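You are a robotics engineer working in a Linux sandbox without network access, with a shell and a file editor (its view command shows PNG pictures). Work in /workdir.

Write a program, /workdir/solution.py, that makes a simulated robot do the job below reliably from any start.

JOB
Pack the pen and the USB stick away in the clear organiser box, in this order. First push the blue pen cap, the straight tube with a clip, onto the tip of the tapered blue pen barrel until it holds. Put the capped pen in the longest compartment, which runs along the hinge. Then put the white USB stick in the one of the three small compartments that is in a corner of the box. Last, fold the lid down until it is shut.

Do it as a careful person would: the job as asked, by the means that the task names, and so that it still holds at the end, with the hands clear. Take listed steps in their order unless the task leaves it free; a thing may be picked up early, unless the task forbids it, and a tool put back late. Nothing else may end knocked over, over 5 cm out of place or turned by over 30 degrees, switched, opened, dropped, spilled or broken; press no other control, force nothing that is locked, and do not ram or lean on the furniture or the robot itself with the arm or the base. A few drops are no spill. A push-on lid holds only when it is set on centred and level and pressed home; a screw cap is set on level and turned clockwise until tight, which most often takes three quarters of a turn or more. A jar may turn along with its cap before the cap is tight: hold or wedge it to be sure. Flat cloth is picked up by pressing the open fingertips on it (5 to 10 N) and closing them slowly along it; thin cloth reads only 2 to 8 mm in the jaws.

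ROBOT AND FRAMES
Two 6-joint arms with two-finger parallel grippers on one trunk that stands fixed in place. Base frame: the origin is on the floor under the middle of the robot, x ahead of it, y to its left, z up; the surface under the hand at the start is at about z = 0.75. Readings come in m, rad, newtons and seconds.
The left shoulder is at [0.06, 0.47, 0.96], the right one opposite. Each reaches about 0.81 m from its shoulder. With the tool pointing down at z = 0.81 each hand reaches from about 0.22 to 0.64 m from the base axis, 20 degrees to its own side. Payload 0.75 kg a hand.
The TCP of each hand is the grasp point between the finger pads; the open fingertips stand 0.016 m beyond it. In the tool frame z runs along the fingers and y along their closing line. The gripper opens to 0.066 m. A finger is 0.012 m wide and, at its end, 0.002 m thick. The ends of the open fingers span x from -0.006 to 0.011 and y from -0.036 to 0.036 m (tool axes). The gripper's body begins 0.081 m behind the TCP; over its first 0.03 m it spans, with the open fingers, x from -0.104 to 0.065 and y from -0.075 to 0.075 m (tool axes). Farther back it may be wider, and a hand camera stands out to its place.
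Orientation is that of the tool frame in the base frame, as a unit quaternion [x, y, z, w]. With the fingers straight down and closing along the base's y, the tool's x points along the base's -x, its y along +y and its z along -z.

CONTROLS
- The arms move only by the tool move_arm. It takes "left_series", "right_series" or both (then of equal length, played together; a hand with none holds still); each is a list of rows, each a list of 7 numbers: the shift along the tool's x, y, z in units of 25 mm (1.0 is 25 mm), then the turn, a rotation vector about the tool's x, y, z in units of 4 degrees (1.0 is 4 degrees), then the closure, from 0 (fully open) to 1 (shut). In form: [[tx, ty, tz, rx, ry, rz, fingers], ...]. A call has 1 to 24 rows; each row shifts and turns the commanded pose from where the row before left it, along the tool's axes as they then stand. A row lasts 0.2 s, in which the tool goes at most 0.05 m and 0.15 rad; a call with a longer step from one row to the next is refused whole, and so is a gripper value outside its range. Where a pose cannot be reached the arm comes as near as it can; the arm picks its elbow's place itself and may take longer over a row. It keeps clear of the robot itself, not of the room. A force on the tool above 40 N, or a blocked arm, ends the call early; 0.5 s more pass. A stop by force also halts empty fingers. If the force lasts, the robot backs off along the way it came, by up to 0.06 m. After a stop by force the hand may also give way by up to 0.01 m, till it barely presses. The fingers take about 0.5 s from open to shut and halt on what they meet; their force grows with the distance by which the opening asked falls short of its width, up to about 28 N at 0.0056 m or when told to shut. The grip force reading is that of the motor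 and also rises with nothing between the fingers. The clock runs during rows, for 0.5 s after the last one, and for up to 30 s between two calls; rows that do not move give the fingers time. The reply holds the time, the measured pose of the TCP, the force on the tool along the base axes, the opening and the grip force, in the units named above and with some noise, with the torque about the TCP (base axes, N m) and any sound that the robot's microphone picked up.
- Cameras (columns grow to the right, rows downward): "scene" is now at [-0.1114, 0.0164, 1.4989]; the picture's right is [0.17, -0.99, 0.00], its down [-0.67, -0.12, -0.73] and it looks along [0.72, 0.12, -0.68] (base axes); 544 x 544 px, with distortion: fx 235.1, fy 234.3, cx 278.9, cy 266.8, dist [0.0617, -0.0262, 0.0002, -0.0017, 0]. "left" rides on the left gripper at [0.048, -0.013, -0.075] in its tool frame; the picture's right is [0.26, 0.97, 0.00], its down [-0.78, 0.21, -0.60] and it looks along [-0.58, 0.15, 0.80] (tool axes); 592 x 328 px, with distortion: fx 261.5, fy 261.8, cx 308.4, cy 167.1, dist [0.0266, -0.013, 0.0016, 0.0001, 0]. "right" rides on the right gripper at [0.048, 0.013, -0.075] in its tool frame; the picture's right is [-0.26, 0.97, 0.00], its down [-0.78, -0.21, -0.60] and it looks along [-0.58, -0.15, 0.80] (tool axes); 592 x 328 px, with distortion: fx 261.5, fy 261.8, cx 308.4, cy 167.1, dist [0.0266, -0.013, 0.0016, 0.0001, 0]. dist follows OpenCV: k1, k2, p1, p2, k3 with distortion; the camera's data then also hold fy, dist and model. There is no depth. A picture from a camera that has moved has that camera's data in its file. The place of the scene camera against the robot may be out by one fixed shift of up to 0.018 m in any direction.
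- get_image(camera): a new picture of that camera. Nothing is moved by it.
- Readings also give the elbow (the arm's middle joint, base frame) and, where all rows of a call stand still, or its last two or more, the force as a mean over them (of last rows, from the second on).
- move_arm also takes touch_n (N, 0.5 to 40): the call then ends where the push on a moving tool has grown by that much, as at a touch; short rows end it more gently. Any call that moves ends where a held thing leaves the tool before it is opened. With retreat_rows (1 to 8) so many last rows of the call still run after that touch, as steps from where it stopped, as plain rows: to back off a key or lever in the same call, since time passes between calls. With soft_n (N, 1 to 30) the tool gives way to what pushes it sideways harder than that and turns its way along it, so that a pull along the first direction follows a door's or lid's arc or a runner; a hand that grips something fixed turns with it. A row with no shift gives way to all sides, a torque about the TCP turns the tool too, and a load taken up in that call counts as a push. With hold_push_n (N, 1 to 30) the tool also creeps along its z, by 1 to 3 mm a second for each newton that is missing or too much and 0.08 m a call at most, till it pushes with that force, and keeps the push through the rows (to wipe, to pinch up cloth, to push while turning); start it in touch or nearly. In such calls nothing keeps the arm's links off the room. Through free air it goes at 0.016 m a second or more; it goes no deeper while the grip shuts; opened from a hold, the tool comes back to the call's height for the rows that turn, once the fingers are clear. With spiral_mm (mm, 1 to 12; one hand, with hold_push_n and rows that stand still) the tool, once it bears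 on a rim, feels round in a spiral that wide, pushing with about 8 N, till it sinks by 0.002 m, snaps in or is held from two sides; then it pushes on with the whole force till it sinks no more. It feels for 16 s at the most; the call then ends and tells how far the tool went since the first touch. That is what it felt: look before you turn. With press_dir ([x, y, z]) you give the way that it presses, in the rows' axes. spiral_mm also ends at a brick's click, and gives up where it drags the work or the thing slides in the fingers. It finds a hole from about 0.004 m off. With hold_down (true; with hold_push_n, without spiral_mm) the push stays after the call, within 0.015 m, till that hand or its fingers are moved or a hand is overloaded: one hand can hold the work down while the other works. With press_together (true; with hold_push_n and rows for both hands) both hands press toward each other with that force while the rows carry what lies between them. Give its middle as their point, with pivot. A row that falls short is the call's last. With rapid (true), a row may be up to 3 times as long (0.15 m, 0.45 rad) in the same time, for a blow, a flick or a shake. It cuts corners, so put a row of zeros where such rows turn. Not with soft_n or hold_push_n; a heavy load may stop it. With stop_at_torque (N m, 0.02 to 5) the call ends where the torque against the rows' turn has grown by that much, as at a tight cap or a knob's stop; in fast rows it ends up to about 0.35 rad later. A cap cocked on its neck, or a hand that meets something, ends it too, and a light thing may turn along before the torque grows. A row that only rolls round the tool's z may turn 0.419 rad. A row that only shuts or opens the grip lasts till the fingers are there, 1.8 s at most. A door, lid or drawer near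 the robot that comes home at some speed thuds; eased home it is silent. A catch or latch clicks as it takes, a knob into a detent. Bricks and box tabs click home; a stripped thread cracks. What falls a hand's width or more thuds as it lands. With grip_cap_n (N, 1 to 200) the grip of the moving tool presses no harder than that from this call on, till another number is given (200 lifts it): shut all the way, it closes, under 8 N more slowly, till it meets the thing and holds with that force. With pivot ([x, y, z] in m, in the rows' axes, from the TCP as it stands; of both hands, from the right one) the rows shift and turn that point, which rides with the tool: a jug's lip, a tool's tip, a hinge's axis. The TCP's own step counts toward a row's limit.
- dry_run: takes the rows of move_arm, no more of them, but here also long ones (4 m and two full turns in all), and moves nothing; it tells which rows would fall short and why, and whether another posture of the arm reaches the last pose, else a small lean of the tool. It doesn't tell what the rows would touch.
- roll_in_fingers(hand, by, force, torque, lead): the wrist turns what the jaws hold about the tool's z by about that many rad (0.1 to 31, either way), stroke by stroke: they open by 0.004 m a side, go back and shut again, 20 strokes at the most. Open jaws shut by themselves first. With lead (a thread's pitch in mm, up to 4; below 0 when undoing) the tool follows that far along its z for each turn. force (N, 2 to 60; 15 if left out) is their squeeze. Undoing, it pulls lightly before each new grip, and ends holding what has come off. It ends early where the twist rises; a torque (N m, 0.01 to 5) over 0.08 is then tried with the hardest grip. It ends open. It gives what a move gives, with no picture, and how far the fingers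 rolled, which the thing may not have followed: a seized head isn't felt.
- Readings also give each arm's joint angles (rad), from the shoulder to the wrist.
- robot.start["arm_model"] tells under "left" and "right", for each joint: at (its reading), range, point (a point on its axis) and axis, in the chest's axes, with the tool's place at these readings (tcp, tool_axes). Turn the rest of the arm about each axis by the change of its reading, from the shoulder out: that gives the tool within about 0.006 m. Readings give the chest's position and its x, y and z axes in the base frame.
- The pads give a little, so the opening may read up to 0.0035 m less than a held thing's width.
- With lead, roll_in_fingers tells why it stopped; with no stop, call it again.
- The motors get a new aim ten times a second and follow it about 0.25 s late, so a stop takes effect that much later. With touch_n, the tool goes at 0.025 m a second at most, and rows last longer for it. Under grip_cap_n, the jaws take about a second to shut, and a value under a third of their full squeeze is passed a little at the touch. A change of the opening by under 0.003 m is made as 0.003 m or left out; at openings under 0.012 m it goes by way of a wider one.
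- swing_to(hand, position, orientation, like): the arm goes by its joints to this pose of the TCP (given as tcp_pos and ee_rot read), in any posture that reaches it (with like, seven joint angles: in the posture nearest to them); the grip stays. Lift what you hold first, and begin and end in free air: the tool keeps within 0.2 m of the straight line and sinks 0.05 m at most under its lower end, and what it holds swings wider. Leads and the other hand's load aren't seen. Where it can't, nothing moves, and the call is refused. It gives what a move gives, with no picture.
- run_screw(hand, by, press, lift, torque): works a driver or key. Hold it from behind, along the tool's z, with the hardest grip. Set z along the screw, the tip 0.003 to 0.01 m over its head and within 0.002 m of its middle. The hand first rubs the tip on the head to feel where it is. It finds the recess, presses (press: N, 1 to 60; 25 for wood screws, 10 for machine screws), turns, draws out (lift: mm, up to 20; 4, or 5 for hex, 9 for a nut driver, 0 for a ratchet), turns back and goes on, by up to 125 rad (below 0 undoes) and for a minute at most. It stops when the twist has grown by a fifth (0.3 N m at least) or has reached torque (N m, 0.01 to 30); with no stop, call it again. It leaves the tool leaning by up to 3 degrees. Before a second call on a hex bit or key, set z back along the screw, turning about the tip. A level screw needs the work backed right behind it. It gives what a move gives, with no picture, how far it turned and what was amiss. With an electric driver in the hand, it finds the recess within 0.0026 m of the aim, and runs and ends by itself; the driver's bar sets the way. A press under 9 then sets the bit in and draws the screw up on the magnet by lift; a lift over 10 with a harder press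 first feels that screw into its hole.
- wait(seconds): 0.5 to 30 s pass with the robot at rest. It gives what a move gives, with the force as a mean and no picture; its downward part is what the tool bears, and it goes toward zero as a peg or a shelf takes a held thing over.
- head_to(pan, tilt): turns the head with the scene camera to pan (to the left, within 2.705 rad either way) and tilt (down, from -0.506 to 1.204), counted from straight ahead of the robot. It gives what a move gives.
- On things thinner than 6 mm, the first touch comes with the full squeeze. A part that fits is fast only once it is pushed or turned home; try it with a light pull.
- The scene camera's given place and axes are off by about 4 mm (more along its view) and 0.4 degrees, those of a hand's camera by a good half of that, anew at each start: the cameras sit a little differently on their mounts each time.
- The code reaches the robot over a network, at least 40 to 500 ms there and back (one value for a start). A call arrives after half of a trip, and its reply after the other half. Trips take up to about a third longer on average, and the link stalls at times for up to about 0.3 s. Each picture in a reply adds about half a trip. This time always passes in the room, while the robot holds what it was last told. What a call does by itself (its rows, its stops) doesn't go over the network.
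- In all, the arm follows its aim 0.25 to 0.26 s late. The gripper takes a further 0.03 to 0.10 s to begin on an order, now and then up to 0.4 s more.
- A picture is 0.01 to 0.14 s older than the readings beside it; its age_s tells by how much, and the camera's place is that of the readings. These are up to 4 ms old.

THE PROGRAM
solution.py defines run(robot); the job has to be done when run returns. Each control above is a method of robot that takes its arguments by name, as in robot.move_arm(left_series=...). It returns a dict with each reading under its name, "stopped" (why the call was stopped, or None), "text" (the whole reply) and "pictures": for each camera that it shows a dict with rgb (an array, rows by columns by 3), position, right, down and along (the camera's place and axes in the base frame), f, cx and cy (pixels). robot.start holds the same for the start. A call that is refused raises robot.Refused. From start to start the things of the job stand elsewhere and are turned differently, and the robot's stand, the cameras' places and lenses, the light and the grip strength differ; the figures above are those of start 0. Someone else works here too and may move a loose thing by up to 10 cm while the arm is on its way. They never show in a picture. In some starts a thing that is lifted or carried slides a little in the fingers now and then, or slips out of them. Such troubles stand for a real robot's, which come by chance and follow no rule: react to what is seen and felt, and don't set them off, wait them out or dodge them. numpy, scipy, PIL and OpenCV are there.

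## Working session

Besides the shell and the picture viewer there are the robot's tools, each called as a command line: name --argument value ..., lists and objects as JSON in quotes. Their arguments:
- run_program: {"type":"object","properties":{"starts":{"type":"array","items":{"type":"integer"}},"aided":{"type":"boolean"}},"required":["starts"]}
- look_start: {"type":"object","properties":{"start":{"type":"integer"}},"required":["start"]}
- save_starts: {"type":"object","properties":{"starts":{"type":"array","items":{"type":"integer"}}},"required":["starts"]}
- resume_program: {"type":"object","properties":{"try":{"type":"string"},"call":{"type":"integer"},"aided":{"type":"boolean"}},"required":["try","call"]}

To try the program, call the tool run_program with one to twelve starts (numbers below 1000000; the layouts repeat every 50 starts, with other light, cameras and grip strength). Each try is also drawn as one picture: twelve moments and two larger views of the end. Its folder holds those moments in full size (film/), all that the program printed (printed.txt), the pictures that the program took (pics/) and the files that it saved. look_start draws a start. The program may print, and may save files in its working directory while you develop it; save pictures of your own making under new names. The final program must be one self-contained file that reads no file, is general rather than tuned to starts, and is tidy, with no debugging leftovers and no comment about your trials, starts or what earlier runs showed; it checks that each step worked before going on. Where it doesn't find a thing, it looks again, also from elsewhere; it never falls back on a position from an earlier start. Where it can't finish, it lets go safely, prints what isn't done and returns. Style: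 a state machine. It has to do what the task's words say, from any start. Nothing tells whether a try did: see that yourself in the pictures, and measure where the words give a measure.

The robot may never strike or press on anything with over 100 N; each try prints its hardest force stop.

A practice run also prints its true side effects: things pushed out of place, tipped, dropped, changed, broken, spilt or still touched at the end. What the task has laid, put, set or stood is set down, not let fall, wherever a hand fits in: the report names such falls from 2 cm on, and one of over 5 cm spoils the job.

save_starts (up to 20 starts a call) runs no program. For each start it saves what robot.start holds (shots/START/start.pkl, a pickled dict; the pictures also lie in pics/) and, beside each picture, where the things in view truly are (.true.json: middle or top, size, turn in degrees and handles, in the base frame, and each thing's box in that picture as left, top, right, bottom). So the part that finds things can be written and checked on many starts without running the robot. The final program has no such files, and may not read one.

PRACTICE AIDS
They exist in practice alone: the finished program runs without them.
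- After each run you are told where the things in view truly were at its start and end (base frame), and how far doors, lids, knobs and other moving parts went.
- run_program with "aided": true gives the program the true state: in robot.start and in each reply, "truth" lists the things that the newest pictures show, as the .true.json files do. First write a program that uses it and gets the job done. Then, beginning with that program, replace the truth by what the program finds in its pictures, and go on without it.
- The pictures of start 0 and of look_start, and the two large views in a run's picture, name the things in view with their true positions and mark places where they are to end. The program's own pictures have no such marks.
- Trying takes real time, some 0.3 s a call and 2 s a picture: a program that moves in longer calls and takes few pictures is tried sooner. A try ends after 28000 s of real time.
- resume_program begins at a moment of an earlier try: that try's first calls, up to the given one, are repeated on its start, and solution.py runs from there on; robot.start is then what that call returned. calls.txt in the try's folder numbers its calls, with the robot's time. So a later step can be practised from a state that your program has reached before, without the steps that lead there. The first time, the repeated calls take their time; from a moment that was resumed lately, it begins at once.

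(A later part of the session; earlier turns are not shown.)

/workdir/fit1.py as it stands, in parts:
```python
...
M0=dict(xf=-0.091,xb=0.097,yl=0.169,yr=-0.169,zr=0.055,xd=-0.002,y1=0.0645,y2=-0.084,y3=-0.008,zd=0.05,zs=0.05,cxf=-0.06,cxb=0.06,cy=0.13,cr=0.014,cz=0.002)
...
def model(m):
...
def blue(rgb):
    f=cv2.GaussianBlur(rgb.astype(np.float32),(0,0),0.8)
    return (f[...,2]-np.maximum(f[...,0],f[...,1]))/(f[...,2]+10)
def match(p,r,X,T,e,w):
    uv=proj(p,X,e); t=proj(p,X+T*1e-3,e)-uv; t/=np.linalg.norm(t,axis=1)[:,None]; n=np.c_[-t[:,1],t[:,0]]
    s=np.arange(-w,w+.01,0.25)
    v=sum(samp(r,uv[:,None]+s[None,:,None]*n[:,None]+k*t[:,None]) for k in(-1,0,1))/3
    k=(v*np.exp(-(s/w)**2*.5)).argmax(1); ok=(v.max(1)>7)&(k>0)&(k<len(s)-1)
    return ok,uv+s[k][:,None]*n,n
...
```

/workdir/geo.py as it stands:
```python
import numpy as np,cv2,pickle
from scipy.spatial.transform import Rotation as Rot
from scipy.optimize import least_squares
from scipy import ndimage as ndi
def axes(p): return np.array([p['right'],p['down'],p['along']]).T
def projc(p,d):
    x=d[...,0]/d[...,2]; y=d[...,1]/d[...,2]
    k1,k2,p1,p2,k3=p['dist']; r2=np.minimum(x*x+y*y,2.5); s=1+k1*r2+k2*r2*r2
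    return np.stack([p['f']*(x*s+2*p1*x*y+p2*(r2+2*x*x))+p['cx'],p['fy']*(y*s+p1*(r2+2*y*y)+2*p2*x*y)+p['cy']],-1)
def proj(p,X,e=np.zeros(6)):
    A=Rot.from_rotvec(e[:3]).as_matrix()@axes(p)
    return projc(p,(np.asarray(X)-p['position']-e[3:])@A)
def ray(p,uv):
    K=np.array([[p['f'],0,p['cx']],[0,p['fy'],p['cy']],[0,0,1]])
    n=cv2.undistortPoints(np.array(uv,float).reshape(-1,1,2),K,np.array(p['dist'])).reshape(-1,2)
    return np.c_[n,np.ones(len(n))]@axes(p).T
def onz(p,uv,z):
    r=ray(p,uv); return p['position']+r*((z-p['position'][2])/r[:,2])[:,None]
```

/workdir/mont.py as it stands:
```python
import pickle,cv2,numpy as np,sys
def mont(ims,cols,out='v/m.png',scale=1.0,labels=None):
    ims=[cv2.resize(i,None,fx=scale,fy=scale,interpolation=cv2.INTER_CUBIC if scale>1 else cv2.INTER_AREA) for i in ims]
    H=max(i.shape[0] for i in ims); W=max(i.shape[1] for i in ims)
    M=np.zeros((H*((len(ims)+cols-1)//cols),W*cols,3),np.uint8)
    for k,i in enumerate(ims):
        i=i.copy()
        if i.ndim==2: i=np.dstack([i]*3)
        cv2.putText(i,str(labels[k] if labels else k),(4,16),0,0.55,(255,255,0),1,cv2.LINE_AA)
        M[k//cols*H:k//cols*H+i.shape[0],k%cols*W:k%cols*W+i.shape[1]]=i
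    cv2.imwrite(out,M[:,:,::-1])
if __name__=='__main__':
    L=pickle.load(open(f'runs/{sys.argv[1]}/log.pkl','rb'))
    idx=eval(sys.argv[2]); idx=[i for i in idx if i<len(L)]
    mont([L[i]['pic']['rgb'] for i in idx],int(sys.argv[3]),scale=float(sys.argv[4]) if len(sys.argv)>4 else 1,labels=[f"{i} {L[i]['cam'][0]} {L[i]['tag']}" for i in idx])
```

View /workdir/v/m.png

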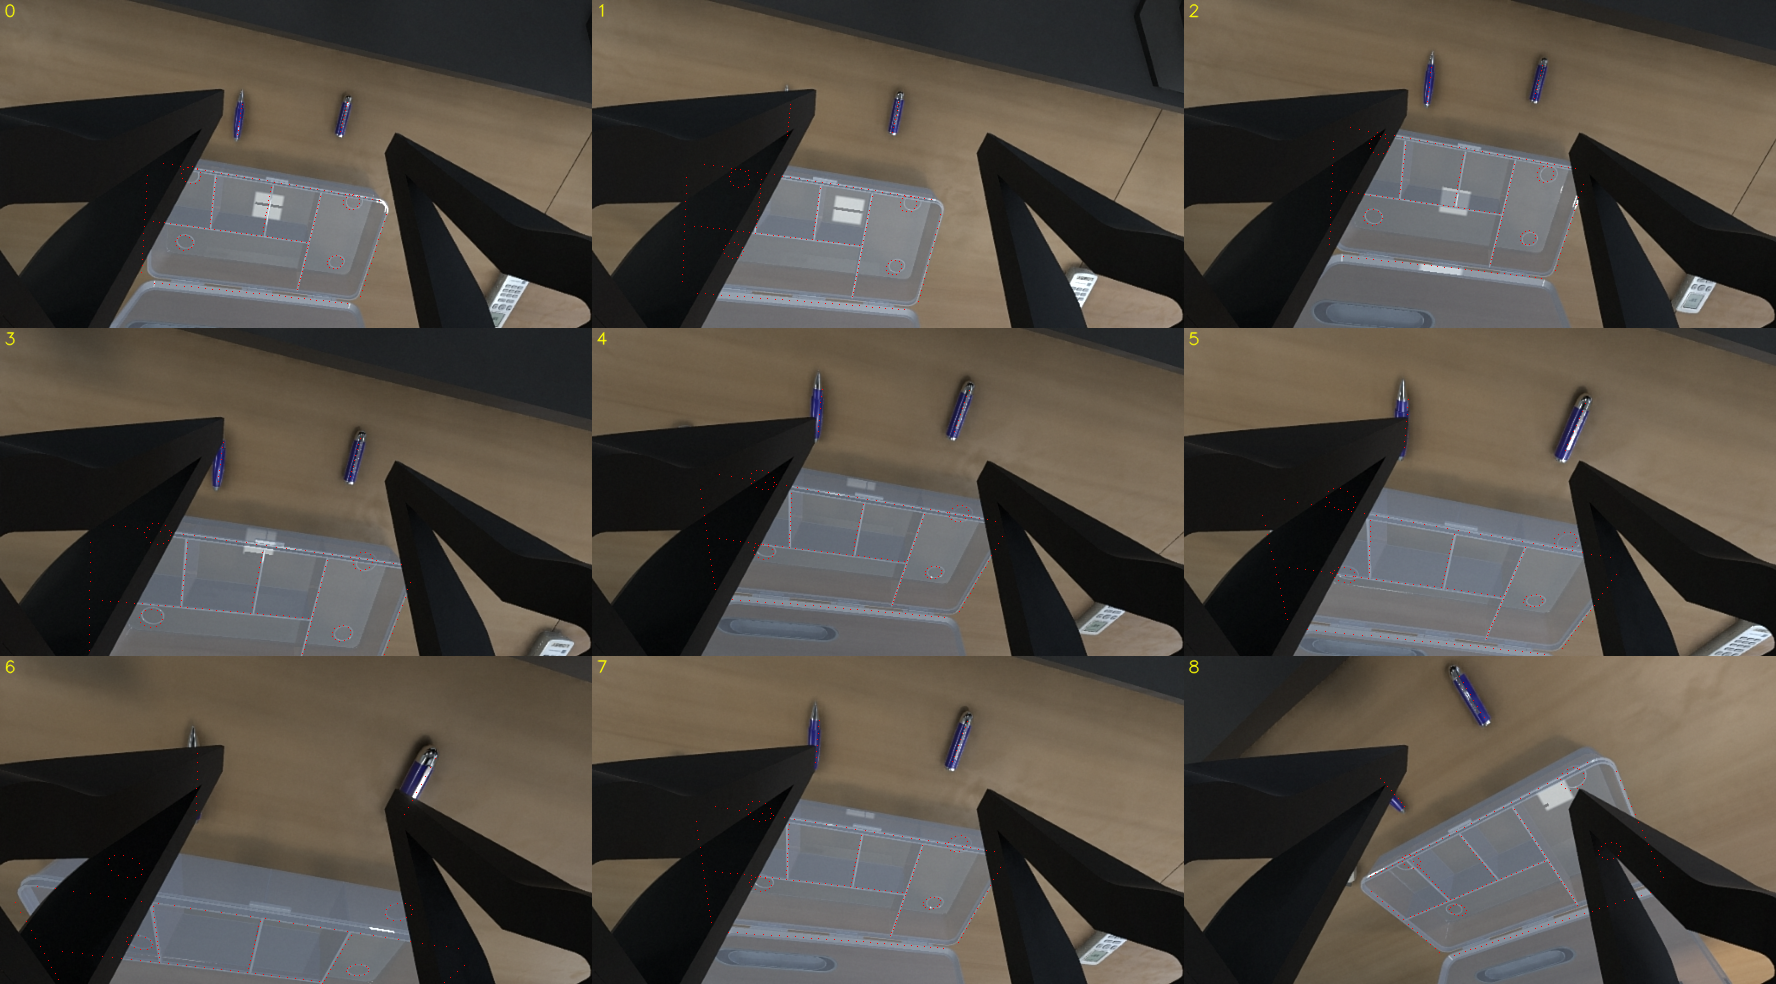

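```bash
cd /workdir; cat > fit2.py <<'E'
from fit1 import *
from scipy.sparse import lil_matrix
np.set_printoptions(suppress=True,precision=1,linewidth=200,floatmode='fixed')
data=pickle.load(open('fit1.pkl','rb'))
C=np.array([0.457,0.07,0.75]); m=dict(M0); m['b0']=.272;m['b1']=.325;m['c0']=.238;m['c1']=.286
KEYS=list(m)
def penobs(d):
    out=[]
    b=blue(d['p']['rgb']); mask=(b>0.33)&(d['p']['rgb'][...,2]>45); mask=ndi.binary_closing(mask,iterations=3)
    lab,n=ndi.label(mask)
    for name,y,z in(('b',0,.756),('c',.15,.757)):
        ends=np.array([[m[name+'0'],y,z],[m[name+'1'],y,z]]); u=proj(d['p'],ends,d['e']); Lp=np.linalg.norm(u[1]-u[0])
        for k in range(1,n+1):
            q=np.argwhere(lab==k)[:,::-1]
            if len(q)<60 or np.linalg.norm(q.mean(0)-u.mean(0))>10: continue
            t=(u[1]-u[0])/Lp; s=(q-q.mean(0))@t
            dark=ndi.binary_dilation(lab==k,iterations=5)&(d['p']['rgb'].max(2)<25)
            if np.ptp(s)>.8*Lp and dark.sum()<25 and q[:,1].min()>1: out.append((name,y,z,q.mean(0)))
    return out
for it in range(4):
    P,T,I=model(m)
    for d in data:
        d['ok'],d['q'],d['n']=match(d['p'],d['r'],P+C,T,d['e'],3); d['pen']=penobs(d)
    m0=np.array([M0.get(k,m[k]) for k in KEYS])
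    sig=np.array([0.0005 if k in('xd','y1','y2','cz','zr','b0','c0') else 0.003 for k in KEYS])
    def res(x):
        mm=dict(zip(KEYS,x[:len(KEYS)])); P,_,_=model(mm); out=[(x[:len(KEYS)]-m0)/sig]
        for j,d in enumerate(data):
            e=x[len(KEYS)+6*j:][:6]; ok=d['ok']
            r=[((proj(d['p'],P[ok]+C,e)-d['q'][ok])*d['n'][ok]).sum(1),e[3:]/0.02]
            for name,y,z,u in d['pen']: r.append(2*(proj(d['p'],np.array([[mm[name+'0'],y,z],[mm[name+'1'],y,z]]),e).mean(0)-u))
            out.append(np.concatenate(r))
        return out
    x=np.r_[[m[k] for k in KEYS],np.concatenate([d['e'] for d in data])]
    r=res(x); S=lil_matrix((sum(map(len,r)),len(x))); S[:,:len(KEYS)]=1; o=len(r[0])
    for j,a in enumerate(r[1:]): S[o:o+len(a),len(KEYS)+6*j:len(KEYS)+6*j+6]=1; o+=len(a)
    x=least_squares(lambda x:np.concatenate(res(x)),x,jac_sparsity=S,loss='soft_l1',f_scale=.5,x_scale='jac',max_nfev=25).x
    m=dict(zip(KEYS,x[:len(KEYS)]))
    for j,d in enumerate(data): d['e']=x[len(KEYS)+6*j:][:6]
print({k:round(float(v),4) for k,v in m.items()})
pickle.dump(m,open('boxm.pkl','wb'))
r=res(x)
for j,d in enumerate(data):
    h=d['l']['cam']; rd=d['l']['read']; p=np.array(rd[h+'_tcp_pos']); R=Rot.from_quat(rd[h+'_ee_rot'])
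    e=d['e']; c=d['p']['position']; pt=c+e[3:]+Rot.from_rotvec(e[:3]).apply(p-c)
    d['dp']=pt-p
    print(d['run'][-2:],h[0],d['i'],'rotW',np.degrees(e[:3]),'rotT',np.degrees(R.inv().apply(e[:3])),'tcp',(pt-p)*1000,'n',d['ok'].sum(),len(d['pen']),'%.2f'%np.median(abs(r[j+1])))
for d in data: d.pop('r'); d['l']=dict(d['l'],pic=None); d['p']=dict(d['p'],rgb=None)
pickle.dump(data,open('fit2.pkl','wb'))
E
time python3 fit2.py
```

```text
{'xf': -0.0955, 'xb': 0.1101, 'yl': 0.1697, 'yr': -0.1692, 'zr': 0.0549, 'xd': -0.0021, 'y1': 0.0656, 'y2': -0.084, 'y3': -0.0039, 'zd': 0.0532, 'zs': 0.0532, 'cxf': -0.0612, 'cxb': 0.0645, 'cy': 0.1347, 'cr': 0.0135, 'cz': 0.0032, 'b0': 0.2721, 'b1': 0.3174, 'c0': 0.2383, 'c1': 0.292}
t0 l 1 rotW [-1.3  1.5 -2.6] rotT [0.6 1.5 2.8] tcp [-2.6  4.4  3.7] n 190 2 0.24
t0 l 2 rotW [-1.6  1.5 -2.3] rotT [0.9 1.5 2.7] tcp [-2.9  3.5  2.7] n 139 1 0.22
t0 l 3 rotW [-1.2  0.9 -2.6] rotT [0.6 0.9 2.8] tcp [-4.9  3.1  1.3] n 171 2 0.24
t0 l 4 rotW [-1.2  2.0 -2.1] rotT [0.6 2.0 2.4] tcp [-0.7  1.5  3.9] n 135 2 0.06
t0 l 5 rotW [-0.3  2.3 -1.8] rotT [0.3 2.2 1.8] tcp [0.6 1.6 3.2] n 164 2 0.18
t0 l 6 rotW [-0.1  2.6 -1.5] rotT [0.1 2.6 1.5] tcp [0.9 0.7 4.8] n 152 1 0.24
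t0 l 7 rotW [-0.3  0.3 -1.5] rotT [0.4 0.4 1.5] tcp [-4.7  1.3 -2.6] n 100 0 0.27
t0 l 8 rotW [-0.2  2.3 -1.7] rotT [0.2 2.2 1.8] tcp [0.9 0.9 3.2] n 159 2 0.21
t0 l 9 rotW [-1.7  2.3 -2.2] rotT [2.8 0.5 2.3] tcp [0.8 5.1 0.6] n 181 1 0.22
t0 l 10 rotW [-1.5  1.6 -2.0] rotT [ 1.6 -1.5  2.0] tcp [-2.1  3.7 -2.4] n 140 2 0.21
t0 l 11 rotW [ 0.2 -0.7 -0.6] rotT [-0.4  0.2  0.8] tcp [-9.3  3.9  8.7] n 83 2 0.26
t0 l 12 rotW [-1.5 -0.2 -1.0] rotT [ 0.4 -1.5  0.9] tcp [-5.0 -2.2  2.6] n 104 1 0.63
t0 l 13 rotW [-1.5  1.6 -2.0] rotT [ 1.6 -1.5  2.0] tcp [-2.0  3.6 -2.4] n 141 2 0.23
t0 l 14 rotW [-0.1  1.8 -2.1] rotT [-1.2  1.3  2.1] tcp [-1.0  1.9  1.9] n 168 2 0.10
t0 l 15 rotW [-1.2  1.8 -2.4] rotT [0.5 1.7 2.7] tcp [-2.1  2.9  4.0] n 180 2 0.19
t0 r 16 rotW [2.8 3.6 2.6] rotT [-2.2  3.7 -3.2] tcp [-0.9 -1.9  1.6] n 181 1 0.17
t0 r 17 rotW [3.4 3.5 1.3] rotT [-3.0  3.5 -2.1] tcp [-4.0 -1.4 -2.1] n 133 1 0.25
t0 r 18 rotW [3.3 3.0 2.6] rotT [-2.7  3.0 -3.2] tcp [-3.3 -3.4 -1.0] n 160 2 0.22
t0 r 19 rotW [3.0 4.2 0.5] rotT [-2.8  4.2 -1.3] tcp [-1.6 -0.6  1.4] n 115 1 0.18
t0 r 20 rotW [2.1 5.1 0.6] rotT [-2.1  5.0 -0.7] tcp [ 0.2 -2.5  1.6] n 139 2 0.23
t0 r 21 rotW [ 1.9  4.8 -0.0] rotT [-1.9  4.8  0.1] tcp [-0.0 -2.3  1.0] n 142 2 0.27
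t0 r 22 rotW [ 1.8  2.1 -0.8] rotT [-1.8  2.1  0.9] tcp [-2.8 -1.8 -8.3] n 85 1 0.28
t0 r 23 rotW [1.9 5.0 0.5] rotT [-2.0  5.0 -0.6] tcp [-0.6 -2.1  1.4] n 137 2 0.24
t0 r 24 rotW [2.8 3.6 0.2] rotT [-4.5  0.6 -0.1] tcp [-1.2  1.9 -4.8] n 197 1 0.22
t0 r 25 rotW [ 2.6  3.0 -0.1] rotT [-3.0 -2.5  0.1] tcp [-4.9  6.9 -6.4] n 144 2 0.47
t0 r 26 rotW [-0.3 -1.2 -2.9] rotT [2.1 0.4 2.4] tcp [-10.0   9.2   8.3] n 103 2 0.79
t0 r 27 rotW [ 1.4  1.2 -3.0] rotT [ 0.8 -1.3  3.2] tcp [-1.3  1.0 11.1] n 117 1 0.47
t0 r 28 rotW [ 2.5  2.8 -0.0] rotT [-2.8 -2.5  0.2] tcp [-5.0  7.6 -6.4] n 136 2 0.31
t0 r 29 rotW [2.1 4.1 1.5] rotT [ 1.3  4.4 -1.3] tcp [-2.3 -3.1 -1.5] n 108 1 0.23
t0 r 30 rotW [3.0 3.9 1.6] rotT [-2.5  3.8 -2.4] tcp [-2.6 -1.9  0.2] n 154 1 0.22
t5 l 1 rotW [ 2.9 -2.3  0.2] rotT [-2.7 -2.3 -0.9] tcp [ 6.0  1.7 -5.5] n 163 2 0.21
t5 l 2 rotW [ 3.1 -2.2 -0.2] rotT [-3.0 -2.2 -0.7] tcp [ 6.2  2.4 -6.4] n 137 1 0.22
t5 l 3 rotW [ 3.1 -2.4  0.4] rotT [-2.9 -2.4 -1.1] tcp [ 3.7  1.3 -7.0] n 147 2 0.21
t5 l 4 rotW [ 3.3 -6.5 -2.3] rotT [-3.7 -6.5  1.2] tcp [ -5.1   7.1 -19.7] n 140 1 0.70
t5 l 5 rotW [ 2.8 -1.9 -0.5] rotT [-2.8 -1.9  0.5] tcp [ 9.4  0.8 -3.1] n 142 1 0.23
t5 l 6 rotW [ 2.2 -2.6 -1.4] rotT [-2.2 -2.6  1.4] tcp [ 2.4  3.8 -5.0] n 141 1 0.29
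t5 l 7 rotW [ 2.0 -3.6 -2.1] rotT [-2.0 -3.5  2.1] tcp [ 2.3  5.1 -8.6] n 97 0 0.24
t5 l 8 rotW [ 2.8 -1.9 -0.5] rotT [-2.8 -1.9  0.5] tcp [ 9.6  0.8 -3.0] n 134 1 0.24
t5 l 9 rotW [ 2.6 -1.7 -1.2] rotT [-3.0  0.6  1.2] tcp [ 8.4  4.2 -4.5] n 165 1 0.04
t5 l 10 rotW [ 2.6 -2.2 -1.2] rotT [-2.3  2.6  1.1] tcp [ 6.4  3.3 -6.9] n 138 2 0.15
t5 l 11 rotW [ 2.5 -2.4 -1.2] rotT [-1.9  2.5  1.9] tcp [ -2.3  -1.3 -12.1] n 86 2 0.41
t5 l 12 rotW [ 3.4 -0.9 -1.9] rotT [0.4 3.4 2.1] tcp [-9.8 -1.1 -5.4] n 80 1 0.49
t5 l 13 rotW [ 2.2 -2.3 -1.2] rotT [-2.3  2.2  1.3] tcp [ 6.4  4.7 -7.5] n 150 2 0.21
t5 l 14 rotW [ 2.7 -2.7 -0.1] rotT [-0.0 -3.8  0.1] tcp [ 5.1  1.1 -4.9] n 142 1 0.13
t5 l 15 rotW [ 3.0 -2.5  0.1] rotT [-2.9 -2.5 -0.9] tcp [ 4.9  1.0 -6.5] n 162 1 0.22
t5 r 16 rotW [4.0 0.4 0.7] rotT [-3.7  0.4 -1.5] tcp [-5.9 10.8  3.7] n 159 1 0.20
t5 r 17 rotW [4.2 0.4 0.2] rotT [-4.0  0.4 -1.2] tcp [-5.6  9.0  2.8] n 113 2 0.23
t5 r 18 rotW [ 4.0 -0.3  0.6] rotT [-3.8 -0.3 -1.4] tcp [-8.0  9.6  1.7] n 137 2 0.21
t5 r 19 rotW [ 3.9  0.9 -0.0] rotT [-3.7  0.9 -0.9] tcp [-4.3 10.1  4.2] n 110 1 0.24
t5 r 20 rotW [3.6 1.8 0.6] rotT [-3.7  1.7 -0.6] tcp [-5.0 10.2  8.1] n 134 2 0.24
t5 r 21 rotW [3.5 0.5 0.2] rotT [-3.5  0.5 -0.0] tcp [-10.9  11.3   2.5] n 130 2 0.45
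t5 r 22 rotW [ 3.3 -0.9 -0.2] rotT [-3.3 -0.9  0.3] tcp [-10.1  11.9  -2.7] n 88 1 0.25
t5 r 23 rotW [3.7 1.7 0.6] rotT [-3.7  1.7 -0.6] tcp [-4.7  9.9  6.9] n 125 2 0.24
t5 r 24 rotW [4.1 0.3 0.8] rotT [-3.1 -2.7 -0.7] tcp [-4.3  8.8  0.1] n 143 1 0.23
t5 r 25 rotW [ 3.3 -0.2  0.3] rotT [ 0.2 -3.3 -0.2] tcp [-7.3 13.4 -0.8] n 96 1 0.25
t5 r 26 rotW [-0.2 -5.4 -3.3] rotT [6.2 0.3 1.4] tcp [-17.2  17.6   7.8] n 61 1 0.39
t5 r 27 rotW [ 2.7 -1.4 -1.5] rotT [ 2.1 -2.6  0.6] tcp [5.1 2.1 3.8] n 100 1 0.24
t5 r 28 rotW [ 3.2 -0.2  0.3] rotT [ 0.2 -3.2 -0.1] tcp [-8.1 13.8 -0.4] n 102 1 0.25
t5 r 29 rotW [3.5 0.7 0.9] rotT [-2.0  3.0 -0.7] tcp [-5.1  9.7  4.0] n 119 1 0.14
t5 r 30 rotW [4.1 0.8 0.3] rotT [-3.9  0.8 -1.2] tcp [-5.4  9.7  3.6] n 138 1 0.21
real	0m26.878s
user	0m26.838s
sys	0m0.220s
```

```bash
cd /workdir; cat > fit3.py <<'E'
from fit1 import *
from scipy.sparse import lil_matrix
import sys
np.set_printoptions(suppress=True,precision=1,linewidth=200,floatmode='fixed')
data=pickle.load(open('fit2.pkl','rb')); m=pickle.load(open('boxm.pkl','rb')); KEYS=list(m)
C=np.array([0.457,0.07,0.75])
AM=pickle.load(open('shots/0/start.pkl','rb'))['arm_model']
J=[0,1,3,4,5,6]
def twists(h,q):
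    a=AM[h]; R=np.eye(3); t=np.zeros(3); out=[]
    for j in J:
        w=R@np.array(a['axis'][j]); w/=np.linalg.norm(w); p=R@np.array(a['point'][j])+t; out.append((w,p+[0,0,.96]))
        Q=Rot.from_rotvec(w*(q[j]-a['at'][j])).as_matrix(); R=Q@R; t=Q@(t-p)+p
    return out,R@np.array(a['tcp'])+t+[0,0,.96]
for d in data:
    h=d['l']['cam']; d['tw'],fk=twists(h,d['l']['read'][h+'_joint angles']); d['tcp']=np.array(d['l']['read'][h+'_tcp_pos']); d['fkerr']=fk-d['tcp']
    d['R']=Rot.from_quat(d['l']['read'][h+'_ee_rot'])
    tw=d['tw']; pts=[(tw[1][1]+tw[2][1])/2,(tw[2][1]+tw[4][1])/2,(tw[4][1]*.6+d['tcp']*.4)]; ms=[.8,.8,.9]; first=[1,2,5]
    d['tau']=np.array([sum(mm*np.cross(p-tw[j][1],[0,0,-9.8])@tw[j][0] for p,mm,f in zip(pts,ms,first) if j<=f) for j in range(6)])
print('fk err',np.abs([d['fkerr'] for d in data]).max(0)*1000)
P,T,I=model(m)
for d in data:
    d['ok']=d['ok']&(I!=1)
groups={}
for d in data:
    if d['i'] in(7,11,12,22,26,27) or (d['run'][-1]=='5' and d['i']==4): continue
    groups.setdefault((d['run'],d['l']['cam']),[]).append(d)
def e_of(d,x,mode):
    R=np.eye(3); t=np.zeros(3)
    if 'j' in mode:
        dq=x[:6]+(x[15:21]*d['tau'] if 'g' in mode else 0)
        for (w,p),a in list(zip(d['tw'],dq))[::-1]:
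            Q=Rot.from_rotvec(w*a).as_matrix(); R=Q@R; t=Q@(t-p)+p
    if 'w' in mode:
        Q=Rot.from_rotvec(x[21:24]).as_matrix(); p=R@d['tcp']+t; R=Q@R; t=Q@(t-p)+p
    if 't' in mode: t=t+x[6:9]
    c=d['p']['position']+d['R'].apply(x[9:12]); Rm=Rot.from_rotvec(d['R'].apply(x[12:15])).as_matrix()
    d['dp']=R@d['tcp']+t-d['tcp']
    return np.r_[Rot.from_matrix(R@Rm).as_rotvec(),R@c+t-d['p']['position']]
sig=np.r_[[.05]*6,[.02]*3,[.002]*3,[.004]*3,[.01]*6,[.05]*3]; N=len(sig)
m0=np.array([m[k] for k in KEYS]); sm=np.array([0.0005 if k in('xd','y1','y2','cz','zr','b0','c0') else 0.003 for k in KEYS])
for mode in sys.argv[1:]:
    G=list(groups.items())
    def res(x):
        mm=dict(zip(KEYS,x[:len(KEYS)])); P,_,_=model(mm); out=[(x[:len(KEYS)]-m0)/sm]
        for g,(k,ds) in enumerate(G):
            y=x[len(KEYS)+N*g:][:N]; r=[y/sig*.5]
            for d in ds:
                e=e_of(d,y,mode); ok=d['ok']
                r.append(((proj(d['p'],P[ok]+C,e)-d['q'][ok])*d['n'][ok]).sum(1))
                for name,yy,z,u in d['pen']: r.append(2*(proj(d['p'],np.array([[mm[name+'0'],yy,z],[mm[name+'1'],yy,z]]),e).mean(0)-u))
            out.append(np.concatenate(r))
        return out
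    x=np.r_[m0,np.zeros(N*len(G))]
    r=res(x); S=lil_matrix((sum(map(len,r)),len(x))); S[:,:len(KEYS)]=1; o=len(r[0])
    for j,a in enumerate(r[1:]): S[o:o+len(a),len(KEYS)+N*j:len(KEYS)+N*j+N]=1; o+=len(a)
    from scipy.optimize._numdiff import approx_derivative,group_columns
    S=S.tocsr(); gc=group_columns(S); f=lambda x:np.concatenate(res(x))
    for it in range(10):
        r0=f(x); Jm=approx_derivative(f,x,method='2-point',abs_step=1e-6,sparsity=(S,gc)).toarray()
        w=1/(1+(r0/(.7 if it>2 else 10))**2); x=x-np.linalg.solve(Jm.T@(Jm*w[:,None])+1e-6*np.eye(len(x)),Jm.T@(w*r0))
    r=res(x); print('MODE',mode,'cost',np.log1p((np.concatenate(r)/.7)**2).sum().round())
    for g,(k,ds) in enumerate(G):
        y=x[len(KEYS)+N*g:][:N]
        print(k,'med %.2f'%np.median(abs(r[g+1])),'dq',np.degrees(y[:6]),'t',y[6:9]*1e3,'cam',y[9:12]*1e3,np.degrees(y[12:15]),'g',np.degrees(y[15:21])*10,'w',np.degrees(y[21:24]))
        print('     dp',[ (d['dp']*1e3).round().astype(int).tolist() for d in ds[::2]])
print({k:round(float(v),4) for k,v in zip(KEYS,x)})
E
time python3 fit3.py wt j jt jg jtg jtgw
```

```text
fk err [0.6 0.7 0.7]
MODE wt cost 4653.0
('004_start0', 'left') med 0.32 dq [0.0 0.0 0.0 0.0 0.0 0.0] t [0.4 2.6 1.0] cam [ 1.9  2.4 -0.2] [-0.2 -0.6  4.0] g [0.0 0.0 0.0 0.0 0.0 0.0] w [-0.4  2.4  1.9]
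     dp [[0, 3, 1], [0, 3, 1], [0, 3, 1], [0, 3, 1], [0, 3, 1], [0, 3, 1]]
('004_start0', 'right') med 0.77 dq [0.0 0.0 0.0 0.0 0.0 0.0] t [-3.7  1.0 -9.2] cam [ -2.0 -11.5  -5.5] [ 0.0 -0.3 -8.9] g [0.0 0.0 0.0 0.0 0.0 0.0] w [ 2.4  4.2 -8.3]
     dp [[-4, 1, -9], [-4, 1, -9], [-4, 1, -9], [-4, 1, -9], [-4, 1, -9], [-4, 1, -9]]
('004_start5', 'left') med 0.51 dq [0.0 0.0 0.0 0.0 0.0 0.0] t [5.6 0.8 5.5] cam [-2.9 -1.8 10.8] [ 0.3  0.2 -2.7] g [0.0 0.0 0.0 0.0 0.0 0.0] w [ 3.1 -2.5 -3.4]
     dp [[6, 1, 6], [6, 1, 6], [6, 1, 6], [6, 1, 6], [6, 1, 6], [6, 1, 6]]
('004_start5', 'right') med 0.44 dq [0.0 0.0 0.0 0.0 0.0 0.0] t [-6.2 10.5 -5.7] cam [-2.4 -1.5 -6.7] [-0.3  0.4 -0.1] g [0.0 0.0 0.0 0.0 0.0 0.0] w [3.9 0.0 0.4]
     dp [[-6, 11, -6], [-6, 11, -6], [-6, 11, -6], [-6, 11, -6], [-6, 11, -6], [-6, 11, -6]]
MODE j cost 2198.0
('004_start0', 'left') med 0.22 dq [-0.7 -0.0 -0.6  1.5  1.3 -2.8] t [0.0 0.0 0.0] cam [ 0.2 -0.1  2.6] [ 0.1 -0.2 -0.0] g [0.0 0.0 0.0 0.0 0.0 0.0] w [0.0 0.0 0.0]
     dp [[-1, 2, 5], [-1, 3, 5], [-1, 1, 4], [-1, 1, 4], [-2, 0, 4], [-1, 2, 4]]
('004_start0', 'right') med 0.23 dq [-1.2 -0.7  0.4  4.4 -0.3 -2.0] t [0.0 0.0 0.0] cam [-4.7 -2.7  4.8] [-0.1  0.3 -0.1] g [0.0 0.0 0.0 0.0 0.0 0.0] w [0.0 0.0 0.0]
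     dp [[-2, 0, 7], [-2, 0, 7], [-5, 1, 4], [-5, 1, 4], [-6, 2, 3], [-3, 1, 4]]
('004_start5', 'left') med 0.25 dq [ 0.6  0.6 -0.2 -3.3  0.4  0.4] t [0.0 0.0 0.0] cam [-1.4  0.8  0.4] [0.0 0.2 0.0] g [0.0 0.0 0.0 0.0 0.0 0.0] w [0.0 0.0 0.0]
     dp [[6, 3, -6], [6, 4, -6], [6, 3, -3], [6, 5, -3], [6, 5, -2], [6, 4, -6]]
('004_start5', 'right') med 0.29 dq [ 0.4 -0.8  0.5  1.8 -2.6 -0.2] t [0.0 0.0 0.0] cam [-1.2  0.9  1.9] [-0.2 -0.1 -0.1] g [0.0 0.0 0.0 0.0 0.0 0.0] w [0.0 0.0 0.0]
     dp [[-6, 10, 6], [-5, 10, 5], [-7, 10, 4], [-7, 10, 4], [-4, 10, 3], [-7, 11, 5]]
MODE jt cost 1844.0
('004_start0', 'left') med 0.19 dq [-0.1 -0.3 -0.8  1.7  1.5 -2.3] t [ 2.9  4.1 -4.2] cam [-0.4 -1.1  0.9] [ 0.1 -0.1 -0.0] g [0.0 0.0 0.0 0.0 0.0 0.0] w [0.0 0.0 0.0]
     dp [[-3, 5, 4], [-3, 5, 4], [-2, 4, 2], [-2, 3, 2], [-2, 2, 2], [-3, 4, 3]]
('004_start0', 'right') med 0.23 dq [-1.6 -0.1  0.2  4.3 -0.5 -2.4] t [-5.4  0.2  4.4] cam [-4.5 -2.8  5.8] [-0.1  0.3 -0.1] g [0.0 0.0 0.0 0.0 0.0 0.0] w [0.0 0.0 0.0]
     dp [[-3, 0, 8], [-3, 0, 8], [-6, 1, 5], [-6, 1, 4], [-8, 2, 4], [-4, 1, 5]]
('004_start5', 'left') med 0.20 dq [ 0.7  0.4  0.6 -3.3  0.1  0.6] t [ 1.3 -2.9  5.9] cam [-0.6  0.7  4.1] [-0.0 -0.0 -0.0] g [0.0 0.0 0.0 0.0 0.0 0.0] w [0.0 0.0 0.0]
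     dp [[6, 1, -2], [5, 1, -2], [5, 3, 0], [5, 3, 1], [5, 4, 1], [6, 2, -2]]
('004_start5', 'right') med 0.24 dq [-0.5 -0.3  0.2  1.6 -2.9 -1.2] t [-11.0   1.3  -0.5] cam [-1.7  0.3 -0.6] [-0.1  0.0 -0.0] g [0.0 0.0 0.0 0.0 0.0 0.0] w [0.0 0.0 0.0]
     dp [[-8, 10, 2], [-7, 10, 2], [-9, 10, 1], [-9, 10, 1], [-8, 10, 1], [-8, 10, 2]]
MODE jg cost 1903.0
('004_start0', 'left') med 0.19 dq [-0.7 -0.8 -1.0  1.6  1.4 -2.9] t [0.0 0.0 0.0] cam [0.3 0.1 3.6] [ 0.3 -0.1  0.0] g [ 0.0  0.8  1.4  8.5 -3.3 -0.1] w [0.0 0.0 0.0]
     dp [[-1, 4, 6], [-1, 4, 6], [-1, 2, 5], [-1, 2, 5], [-2, 1, 5], [-1, 3, 5]]
('004_start0', 'right') med 0.22 dq [-1.0 -1.4  0.3  4.2 -0.2 -1.8] t [0.0 0.0 0.0] cam [-5.2 -2.5  6.4] [-0.1  0.4 -0.1] g [ 0.0  0.6  0.8 -0.2 16.4 -0.3] w [0.0 0.0 0.0]
     dp [[-3, 0, 8], [-3, 0, 8], [-6, 0, 5], [-6, 0, 5], [-7, 1, 4], [-5, 1, 5]]
('004_start5', 'left') med 0.21 dq [ 0.8  1.4  1.1 -3.5  0.2  0.8] t [0.0 0.0 0.0] cam [-0.6  0.2 -1.3] [-0.2 -0.1 -0.0] g [  0.0  -0.7  -3.3 -13.8  -2.1  -0.4] w [0.0 0.0 0.0]
     dp [[5, 2, -8], [4, 2, -8], [4, 3, -6], [5, 4, -6], [6, 4, -5], [5, 2, -8]]
('004_start5', 'right') med 0.26 dq [ 0.6 -1.9 -0.4  1.6 -2.5 -0.1] t [0.0 0.0 0.0] cam [-2.5  1.1  4.4] [-0.2  0.1 -0.1] g [ 0.0  0.8  3.3  5.0 15.9 -0.1] w [0.0 0.0 0.0]
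     dp [[-8, 9, 9], [-7, 10, 8], [-8, 9, 7], [-8, 9, 7], [-6, 9, 6], [-8, 10, 7]]
MODE jtg cost 1738.0
('004_start0', 'left') med 0.17 dq [-0.3 -1.5 -0.5  1.7  1.6 -2.6] t [ 3.0  0.4 -5.7] cam [0.1 0.0 1.0] [ 0.3 -0.1  0.0] g [ 0.0  1.0  0.8  3.4 -3.3 -0.1] w [0.0 0.0 0.0]
     dp [[-2, 5, 4], [-2, 4, 4], [-2, 3, 2], [-2, 3, 2], [-2, 2, 2], [-2, 4, 2]]
('004_start0', 'right') med 0.21 dq [-1.4 -0.7  0.0  4.2 -0.4 -2.1] t [-3.2  0.1  7.2] cam [-5.1 -2.5 10.3] [-0.1  0.4 -0.1] g [ 0.0  0.3  0.9  5.7 16.9 -0.3] w [0.0 0.0 0.0]
     dp [[-3, 0, 12], [-3, 0, 12], [-6, 1, 9], [-6, 1, 9], [-7, 2, 9], [-5, 1, 9]]
('004_start5', 'left') med 0.17 dq [ 1.0  0.1  1.6 -3.4  0.3  1.0] t [ 3.1 -2.2  2.8] cam [-1.0  0.3  4.6] [-0.1  0.0 -0.0] g [ 0.0 -0.0 -2.8 -3.8 13.8 -0.1] w [0.0 0.0 0.0]
     dp [[5, 2, -2], [4, 2, -2], [4, 3, 0], [5, 4, 0], [5, 4, 0], [5, 2, -2]]
('004_start5', 'right') med 0.21 dq [-0.8 -0.2 -1.1  1.6 -2.8 -1.4] t [-12.9   2.1   2.0] cam [-1.5 -0.1  0.3] [-0.3  0.1 -0.0] g [ 0.0  0.2  2.8  3.6 -4.3 -0.2] w [0.0 0.0 0.0]
     dp [[-8, 10, 4], [-7, 10, 3], [-9, 11, 3], [-9, 11, 3], [-8, 11, 3], [-7, 10, 3]]
MODE jtgw cost 1660.0
('004_start0', 'left') med 0.16 dq [ 0.1 -1.0  0.2  1.1  1.4 -2.6] t [ 4.5  1.8 -3.2] cam [ 0.6 -0.7  1.6] [ 0.0 -0.3  0.0] g [ 0.0  0.4 -1.0  3.6  2.9  0.0] w [-0.5  0.8  0.6]
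     dp [[-1, 5, 4], [-2, 4, 4], [-1, 4, 3], [-1, 4, 3], [-1, 3, 2], [-1, 4, 4]]
('004_start0', 'right') med 0.21 dq [-1.6 -1.4  0.1  4.4 -0.5 -1.9] t [-4.5  1.4  4.8] cam [-5.0 -3.1  9.9] [-0.2  0.4 -0.1] g [ 0.0  0.7  1.3  3.8 21.3 -0.2] w [-0.4 -0.1  0.4]
     dp [[-3, 1, 12], [-3, 1, 12], [-6, 2, 9], [-6, 2, 9], [-8, 2, 8], [-4, 1, 9]]
('004_start5', 'left') med 0.17 dq [ 1.1 -0.5  2.0 -3.3  0.4  0.4] t [ 4.4 -2.6 -0.0] cam [-0.9  0.4  3.6] [-0.1 -0.0 -0.0] g [ 0.0  0.3 -3.5 -2.0  6.3 -0.1] w [ 0.3 -0.0  0.6]
     dp [[5, 2, -3], [4, 2, -3], [5, 3, -1], [5, 4, -1], [5, 4, -1], [5, 2, -3]]
('004_start5', 'right') med 0.20 dq [-1.1  0.3 -2.0  1.5 -2.8 -0.4] t [-15.8   3.3   5.2] cam [-1.0 -0.5  0.5] [-0.3  0.1  0.0] g [ 0.0 -0.0  5.1 -0.1  6.0 -0.2] w [0.3 0.1 1.4]
     dp [[-7, 11, 5], [-6, 10, 4], [-8, 11, 3], [-8, 11, 3], [-8, 11, 4], [-6, 10, 3]]
{'xf': -0.0947, 'xb': 0.1101, 'yl': 0.1704, 'yr': -0.1697, 'zr': 0.0533, 'xd': -0.0025, 'y1': 0.0656, 'y2': -0.0836, 'y3': -0.0038, 'zd': 0.0538, 'zs': 0.0544, 'cxf': -0.0607, 'cxb': 0.0655, 'cy': 0.135, 'cr': 0.0136, 'cz': 0.0029, 'b0': 0.2721, 'b1': 0.3175, 'c0': 0.2384, 'c1': 0.292}
real	0m37.370s
user	0m43.603s
sys	0m0.161s
```

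```bash
cd /workdir; cat > kin.py <<'E'
import math
import cv2
import numpy as np
from scipy import ndimage
from scipy.spatial.transform import Rotation

def turn(vector):
    return cv2.Rodrigues(np.asarray(vector, float))[0]

def turn_vector(matrix):
    return Rotation.from_matrix(matrix).as_rotvec()

def unit(vector):
    vector = np.asarray(vector, float)
    return vector / np.linalg.norm(vector, axis=-1, keepdims=True)

def frame(position=(0, 0, 0), rotation=np.eye(3)):
    pose = np.eye(4)
    pose[:3, :3], pose[:3, 3] = rotation, position
    return pose

def carry(pose, points):
    return np.asarray(points, float) @ pose[:3, :3].T + pose[:3, 3]

def gap(a, b):
    return np.r_[b[:3, 3] - a[:3, 3], turn_vector(b[:3, :3] @ a[:3, :3].T)]

class Chain:
    def __init__(self, model, chest):
        self.used = [j for j, (low, high) in enumerate(model["range"]) if high > low]
        self.zero = np.array(model["at"])[self.used]
        self.low, self.high = np.array(model["range"])[self.used].T
        self.axes = unit(np.array(model["axis"])[self.used])
        self.points = np.array(model["point"])[self.used] + chest
        self.tool = frame(np.add(model["tcp"], chest), Rotation.from_matrix(np.transpose(model["tool_axes"])).as_matrix())

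    def pose(self, q, jacobian=False):
        moved, axes, points = np.eye(4), [], []
        for axis, point, angle in zip(self.axes, self.points, q - self.zero):
            axes.append(moved[:3, :3] @ axis)
            points.append(carry(moved, point))
            rotation = turn(axis * angle)
            moved = moved @ frame(point - rotation @ point, rotation)
        pose = moved @ self.tool
        if jacobian:
            return pose, np.vstack([np.cross(axes, pose[:3, 3] - points).T, np.transpose(axes)])
        return pose

    def solve(self, goal, q):
        for _ in range(40):
            pose, jac = self.pose(q, True)
            miss = gap(pose, goal)
            if np.abs(miss).max() < 1e-6:
                return q
            step = np.linalg.solve(jac.T @ jac + 1e-6 * np.eye(6), jac.T @ miss)
            q = q + step * min(1.0, 0.3 / np.abs(step).max())
        return None
E
cat > ik1.py <<'E'
from kin import *
import pickle
np.set_printoptions(suppress=True,precision=2,linewidth=200)
d=pickle.load(open('shots/0/start.pkl','rb'))
C={h:Chain(d['arm_model'][h],np.array([0,0,.96])) for h in('left','right')}
def tool(p,az,roll=0,lean=0):
    return frame(p,turn([0,0,math.radians(az)])@np.diag([1.,-1,-1])@turn([math.radians(roll),0,0])@turn([0,-math.radians(lean),0]))
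def path(c,q,poses):
    for T in poses:
        q=c.solve(T,q)
        if q is None: return None
    return q
if __name__=='__main__':
  for x in(.26,.32):
   for z in(.86,.92):
    for az in(-15,0,15,30):
     for rl,rr in((50,50),(35,65)):
        p=np.array([x,0.02,z]); a=np.array([math.cos(math.radians(az)),math.sin(math.radians(az)),0])
        ql=path(C['left'],C['left'].zero,[tool(p-.035*a,180+(az-180)*k/10) for k in range(11)]+[tool(p-.035*a,az,-rl*k/10) for k in range(11)])
        qr=path(C['right'],C['right'].zero,[tool(p+.035*a,180+az*k/10) for k in range(11)]+[tool(p+.035*a,180+az,-rr*k/10) for k in range(11)])
        print(x,z,az,rl,rr,ql,qr)
  print(tool(p,0,-50)[:3,2])
E
python3 ik1.py
```

```text
0.26 0.86 -15 50 50 [ 0.96  0.37  2.07  1.51  0.63 -3.72] [ 1.04  0.43  1.95  2.02  0.23 -0.64]
0.26 0.86 -15 35 65 [ 1.04  0.35  1.94  0.86  0.57 -3.05] [ 1.02  0.49  2.07  2.66  0.59 -1.29]
0.26 0.86 0 50 50 [ 1.06  0.33  2.14  1.91  0.4  -3.85] [ 0.96  0.49  1.84  1.5   0.46 -0.35]
0.26 0.86 0 35 65 [ 1.11  0.32  1.99  0.77  0.37 -2.69] [ 0.92  0.55  1.95  2.1   0.69 -0.96]
0.26 0.86 15 50 50 [ 1.18  0.32  2.16  2.71  0.23 -4.37] [ 0.91  0.58  1.68  1.25  0.7  -0.3 ]
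0.26 0.86 15 35 65 [ 1.2   0.32  1.98  0.28  0.23 -1.93] [ 0.86  0.64  1.76  1.69  0.86 -0.74]
0.26 0.86 30 50 50 [ 1.3   0.35  2.11 -2.3   0.26  0.91] [ 0.88  0.68  1.48  1.08  0.95 -0.3 ]
0.26 0.86 30 35 65 [ 1.27  0.35  1.94 -0.48  0.28 -0.92] [ 0.83  0.75  1.53  1.41  1.07 -0.6 ]
0.26 0.92 -15 50 50 [ 0.96  0.23  2.03  1.27  0.66 -3.42] [1.04 0.3  1.91 1.24 0.22 0.16]
0.26 0.92 -15 35 65 [ 1.04  0.23  1.88  0.69  0.7  -2.83] [ 1.02  0.33  2.06  2.51  0.45 -1.11]
0.26 0.92 0 50 50 [ 1.06  0.18  2.1   1.44  0.38 -3.34] [0.96 0.37 1.8  1.19 0.49 0.  ]
0.26 0.92 0 35 65 [ 1.11  0.2   1.92  0.54  0.52 -2.43] [ 0.92  0.4   1.94  1.91  0.62 -0.73]
0.26 0.92 15 50 50 [ 1.18  0.17  2.12  1.72  0.1  -3.38] [ 0.91  0.46  1.64  1.09  0.76 -0.09]
0.26 0.92 15 35 65 [ 1.2   0.2   1.92  0.16  0.41 -1.81] [ 0.86  0.5   1.75  1.56  0.85 -0.55]
0.26 0.92 30 50 50 [ 1.3   0.2   2.07 -1.51  0.19  0.1 ] [ 0.88  0.58  1.44  1.    1.02 -0.15]
0.26 0.92 30 35 65 [ 1.27  0.23  1.88 -0.3   0.45 -1.11] [ 0.83  0.63  1.52  1.34  1.09 -0.45]
0.32 0.86 -15 50 50 [ 0.83  0.46  1.91  1.34  0.72 -3.62] [ 0.92  0.51  1.81  1.6   0.3  -0.29]
0.32 0.86 -15 35 65 [ 0.91  0.43  1.79  0.81  0.68 -3.08] [ 0.89  0.56  1.92  2.4   0.57 -1.1 ]
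0.32 0.86 0 50 50 [ 0.92  0.4   2.01  1.63  0.48 -3.66] [ 0.85  0.58  1.67  1.31  0.55 -0.21]
0.32 0.86 0 35 65 [ 0.98  0.4   1.86  0.76  0.48 -2.78] [ 0.81  0.63  1.77  1.88  0.72 -0.79]
0.32 0.86 15 50 50 [ 1.03  0.38  2.05  2.16  0.25 -3.93] [ 0.81  0.68  1.48  1.13  0.81 -0.21]
0.32 0.86 15 35 65 [ 1.06  0.39  1.87  0.47  0.32 -2.23] [ 0.76  0.73  1.56  1.53  0.92 -0.6 ]
0.32 0.86 30 50 50 [ 1.14  0.4   2.03 -2.69  0.17  1.18] [ 0.8   0.81  1.24  1.    1.08 -0.22]
0.32 0.86 30 35 65 [ 1.13  0.41  1.84 -0.18  0.29 -1.33] [ 0.74  0.87  1.29  1.3   1.16 -0.48]
0.32 0.92 -15 50 50 [ 0.83  0.33  1.87  1.17  0.78 -3.39] [0.92 0.39 1.77 1.12 0.33 0.22]
0.32 0.92 -15 35 65 [ 0.91  0.33  1.73  0.68  0.81 -2.91] [ 0.89  0.41  1.91  2.19  0.47 -0.86]
0.32 0.92 0 50 50 [ 0.92  0.27  1.97  1.3   0.5  -3.29] [0.85 0.47 1.63 1.09 0.61 0.05]
0.32 0.92 0 35 65 [ 0.98  0.29  1.8   0.59  0.61 -2.57] [ 0.81  0.5   1.76  1.71  0.69 -0.57]
0.32 0.92 15 50 50 [ 1.03  0.24  2.01  1.4   0.21 -3.15] [ 0.81  0.58  1.44  1.01  0.88 -0.04]
0.32 0.92 15 35 65 [ 1.06  0.28  1.81  0.31  0.48 -2.06] [ 0.76  0.61  1.55  1.43  0.93 -0.43]
0.32 0.92 30 50 50 [ 1.14  0.26  1.99 -1.21  0.08 -0.31] None
0.32 0.92 30 35 65 [ 1.13  0.3   1.78 -0.11  0.46 -1.4 ] None
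[ 0.   -0.77 -0.64]
```

```bash
cd /workdir; cat > rec.py <<'E'

# ---- development recorder ----
import pickle as _pk, builtins as _bi, traceback as _tb
LOG=[]; CALLS=[]; _out=[]; TAG=['']
def print(*a,**k): _out.append('[%d] '%len(CALLS)+' '.join(str(x) for x in a))
class _Rec:
    def __init__(s,r): s._r=r; s.start=r.start; s.Refused=r.Refused; s._last=r.start
    def __getattr__(s,n):
        f=getattr(s._r,n)
        def g(**k):
            try: r=f(**k)
            except s._r.Refused as e:
                CALLS.append((n,k,{'refused':str(e)})); print('REFUSED',n,e); raise
            CALLS.append((n,k,{a:b for a,b in r.items() if a!='pictures'}))
            if r.get('stopped'): print('STOPPED',r['stopped'])
            for line in r.get('text','').split('\n'):
                if ':' not in line and line!='taken' or 'sound' in line or 'heard' in line: print('TEXT',line)
            if 't' in r: s._last=r
            for c,p in r.get('pictures',{}).items():
                LOG.append(dict(tag=TAG[0],cam=c,pic=p,call=len(CALLS),read={a:b for a,b in s._last.items() if a not in('pictures','text')},truth=r.get('truth')))
            return r
        return g
_run=run
def run(robot):
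    np.set_printoptions(suppress=True,precision=4,linewidth=200)
    try: _run(_Rec(robot))
    except Exception: print(_tb.format_exc()); _bi.print(_tb.format_exc()[-600:])
    finally:
        _pk.dump(LOG,open('log.pkl','wb')); _pk.dump((robot.start,CALLS),open('calls.pkl','wb')); open('out.txt','w').write('\n'.join(_out)+'\n')
        _bi.print('\n'.join(_out[-2:])[-300:])
E
cat > e.py <<'E'
def tool(p,az,roll=0,lean=0):
    return frame(p,turn([0,0,math.radians(az)])@np.diag([1.,-1,-1])@turn([math.radians(roll),0,0])@turn([0,-math.radians(lean),0]))
class A:
    def __init__(s,robot,h):
        s.r=robot; s.h=h; s.c=Chain(robot.start['arm_model'][h],np.array([0,0,.96])); s.last=robot.start; s.g=0
        s.qc=s.c.zero.copy(); s.cmd=s.c.pose(s.qc)
    def q(s):
        return s.c.solve(frame(s.last[s.h+'_tcp_pos'],Rotation.from_quat(s.last[s.h+'_ee_rot']).as_matrix()),np.array(s.last[s.h+'_joint angles'])[s.c.used])
    def sync(s):
        s.cmd=s.c.pose(s.qc)
        s.last=s.r.swing_to(hand=s.h,position=s.cmd[:3,3].tolist(),orientation=Rotation.from_matrix(s.cmd[:3,:3]).as_quat().tolist())
    def play(s,qs,**k):
        rows=[]
        for q in qs:
            T=s.c.pose(q); D=np.linalg.inv(s.cmd)@T; rows.append([*map(float,D[:3,3]/.025),*map(float,np.degrees(turn_vector(D[:3,:3]))/4),s.g]); s.cmd=T; s.qc=q
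        for i in range(0,len(rows),24): s.last=s.r.move_arm(**{s.h+'_series':rows[i:i+24]},**k)
    def go(s,T,**k):
        d=gap(s.cmd,T); n=max(1,math.ceil(np.linalg.norm(d[:3])/.03),math.ceil(np.linalg.norm(d[3:])/.12)); qs=[]; q=s.qc
        for i in range(1,n+1):
            q=s.c.solve(frame(s.cmd[:3,3]+d[:3]*i/n,turn(d[3:]*i/n)@s.cmd[:3,:3]),q); qs.append(q)
        s.play(qs,**k)
    def grip(s,g): s.g=g; s.play([s.qc]*3)
def run(robot):
    L=A(robot,'left'); R=A(robot,'right')
    for a in(L,R):
        a.sync(); print('sync',(a.qc-a.q())*1000)
    L.go(tool([.27,.3,1.05],180)); R.go(tool([.27,-.3,1.05],180))
    robot.head_to(pan=0,tilt=.9); robot.get_image(camera='scene')
    for a,T in((L,tool([.27,.2,.88],180)),(R,tool([.3,-.15,.88],180))):
        a.go(T); q0=a.qc.copy()
        for j in range(6):
            out=[]
            for d in(.05,-.05,0):
                e=np.zeros(6); e[j]=d; a.play([a.qc+(q0+e-a.qc)*k/3 for k in(1,2,3)]); out.append(round((a.qc-a.q())[j]*1000,1))
                a.last=robot.wait(seconds=1.5); out.append(round((a.qc-a.q())[j]*1000,1))
            print(a.h,j,[float(o) for o in out])
        a.sync(); print('sync',(a.qc-a.q())*1000)
    L.go(tool([.27,.2,.95],180)); L.go(tool([.27,.12,.95],90)); L.go(tool([.265,.06,.90],0,0))
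    for g in(0,.4,.8,1):
        L.grip(g); TAG[0]=f'g{g}'; print(g,L.last['left_opening'],L.last['left_grip_force']); robot.get_image(camera='left')
    R.go(tool([.335,-.1,.88],180,-64)); TAG[0]='cross'; robot.get_image(camera='right')
    L.go(tool([.265,.06,.88],0,-28)); R.go(tool([.22,-.03,.9],180,-64)); robot.get_image(camera='right')
    R.go(tool([.335,-.03,.88],180,-64)); R.grip(.8); L.grip(.8); R.go(tool([.335,.06,.88],180,-64))
    print(R.last['text'])
    for c in('left','right','scene'): robot.get_image(camera=c)
E
cat kin.py e.py rec.py > solution.py
```

```text
(no output)
```

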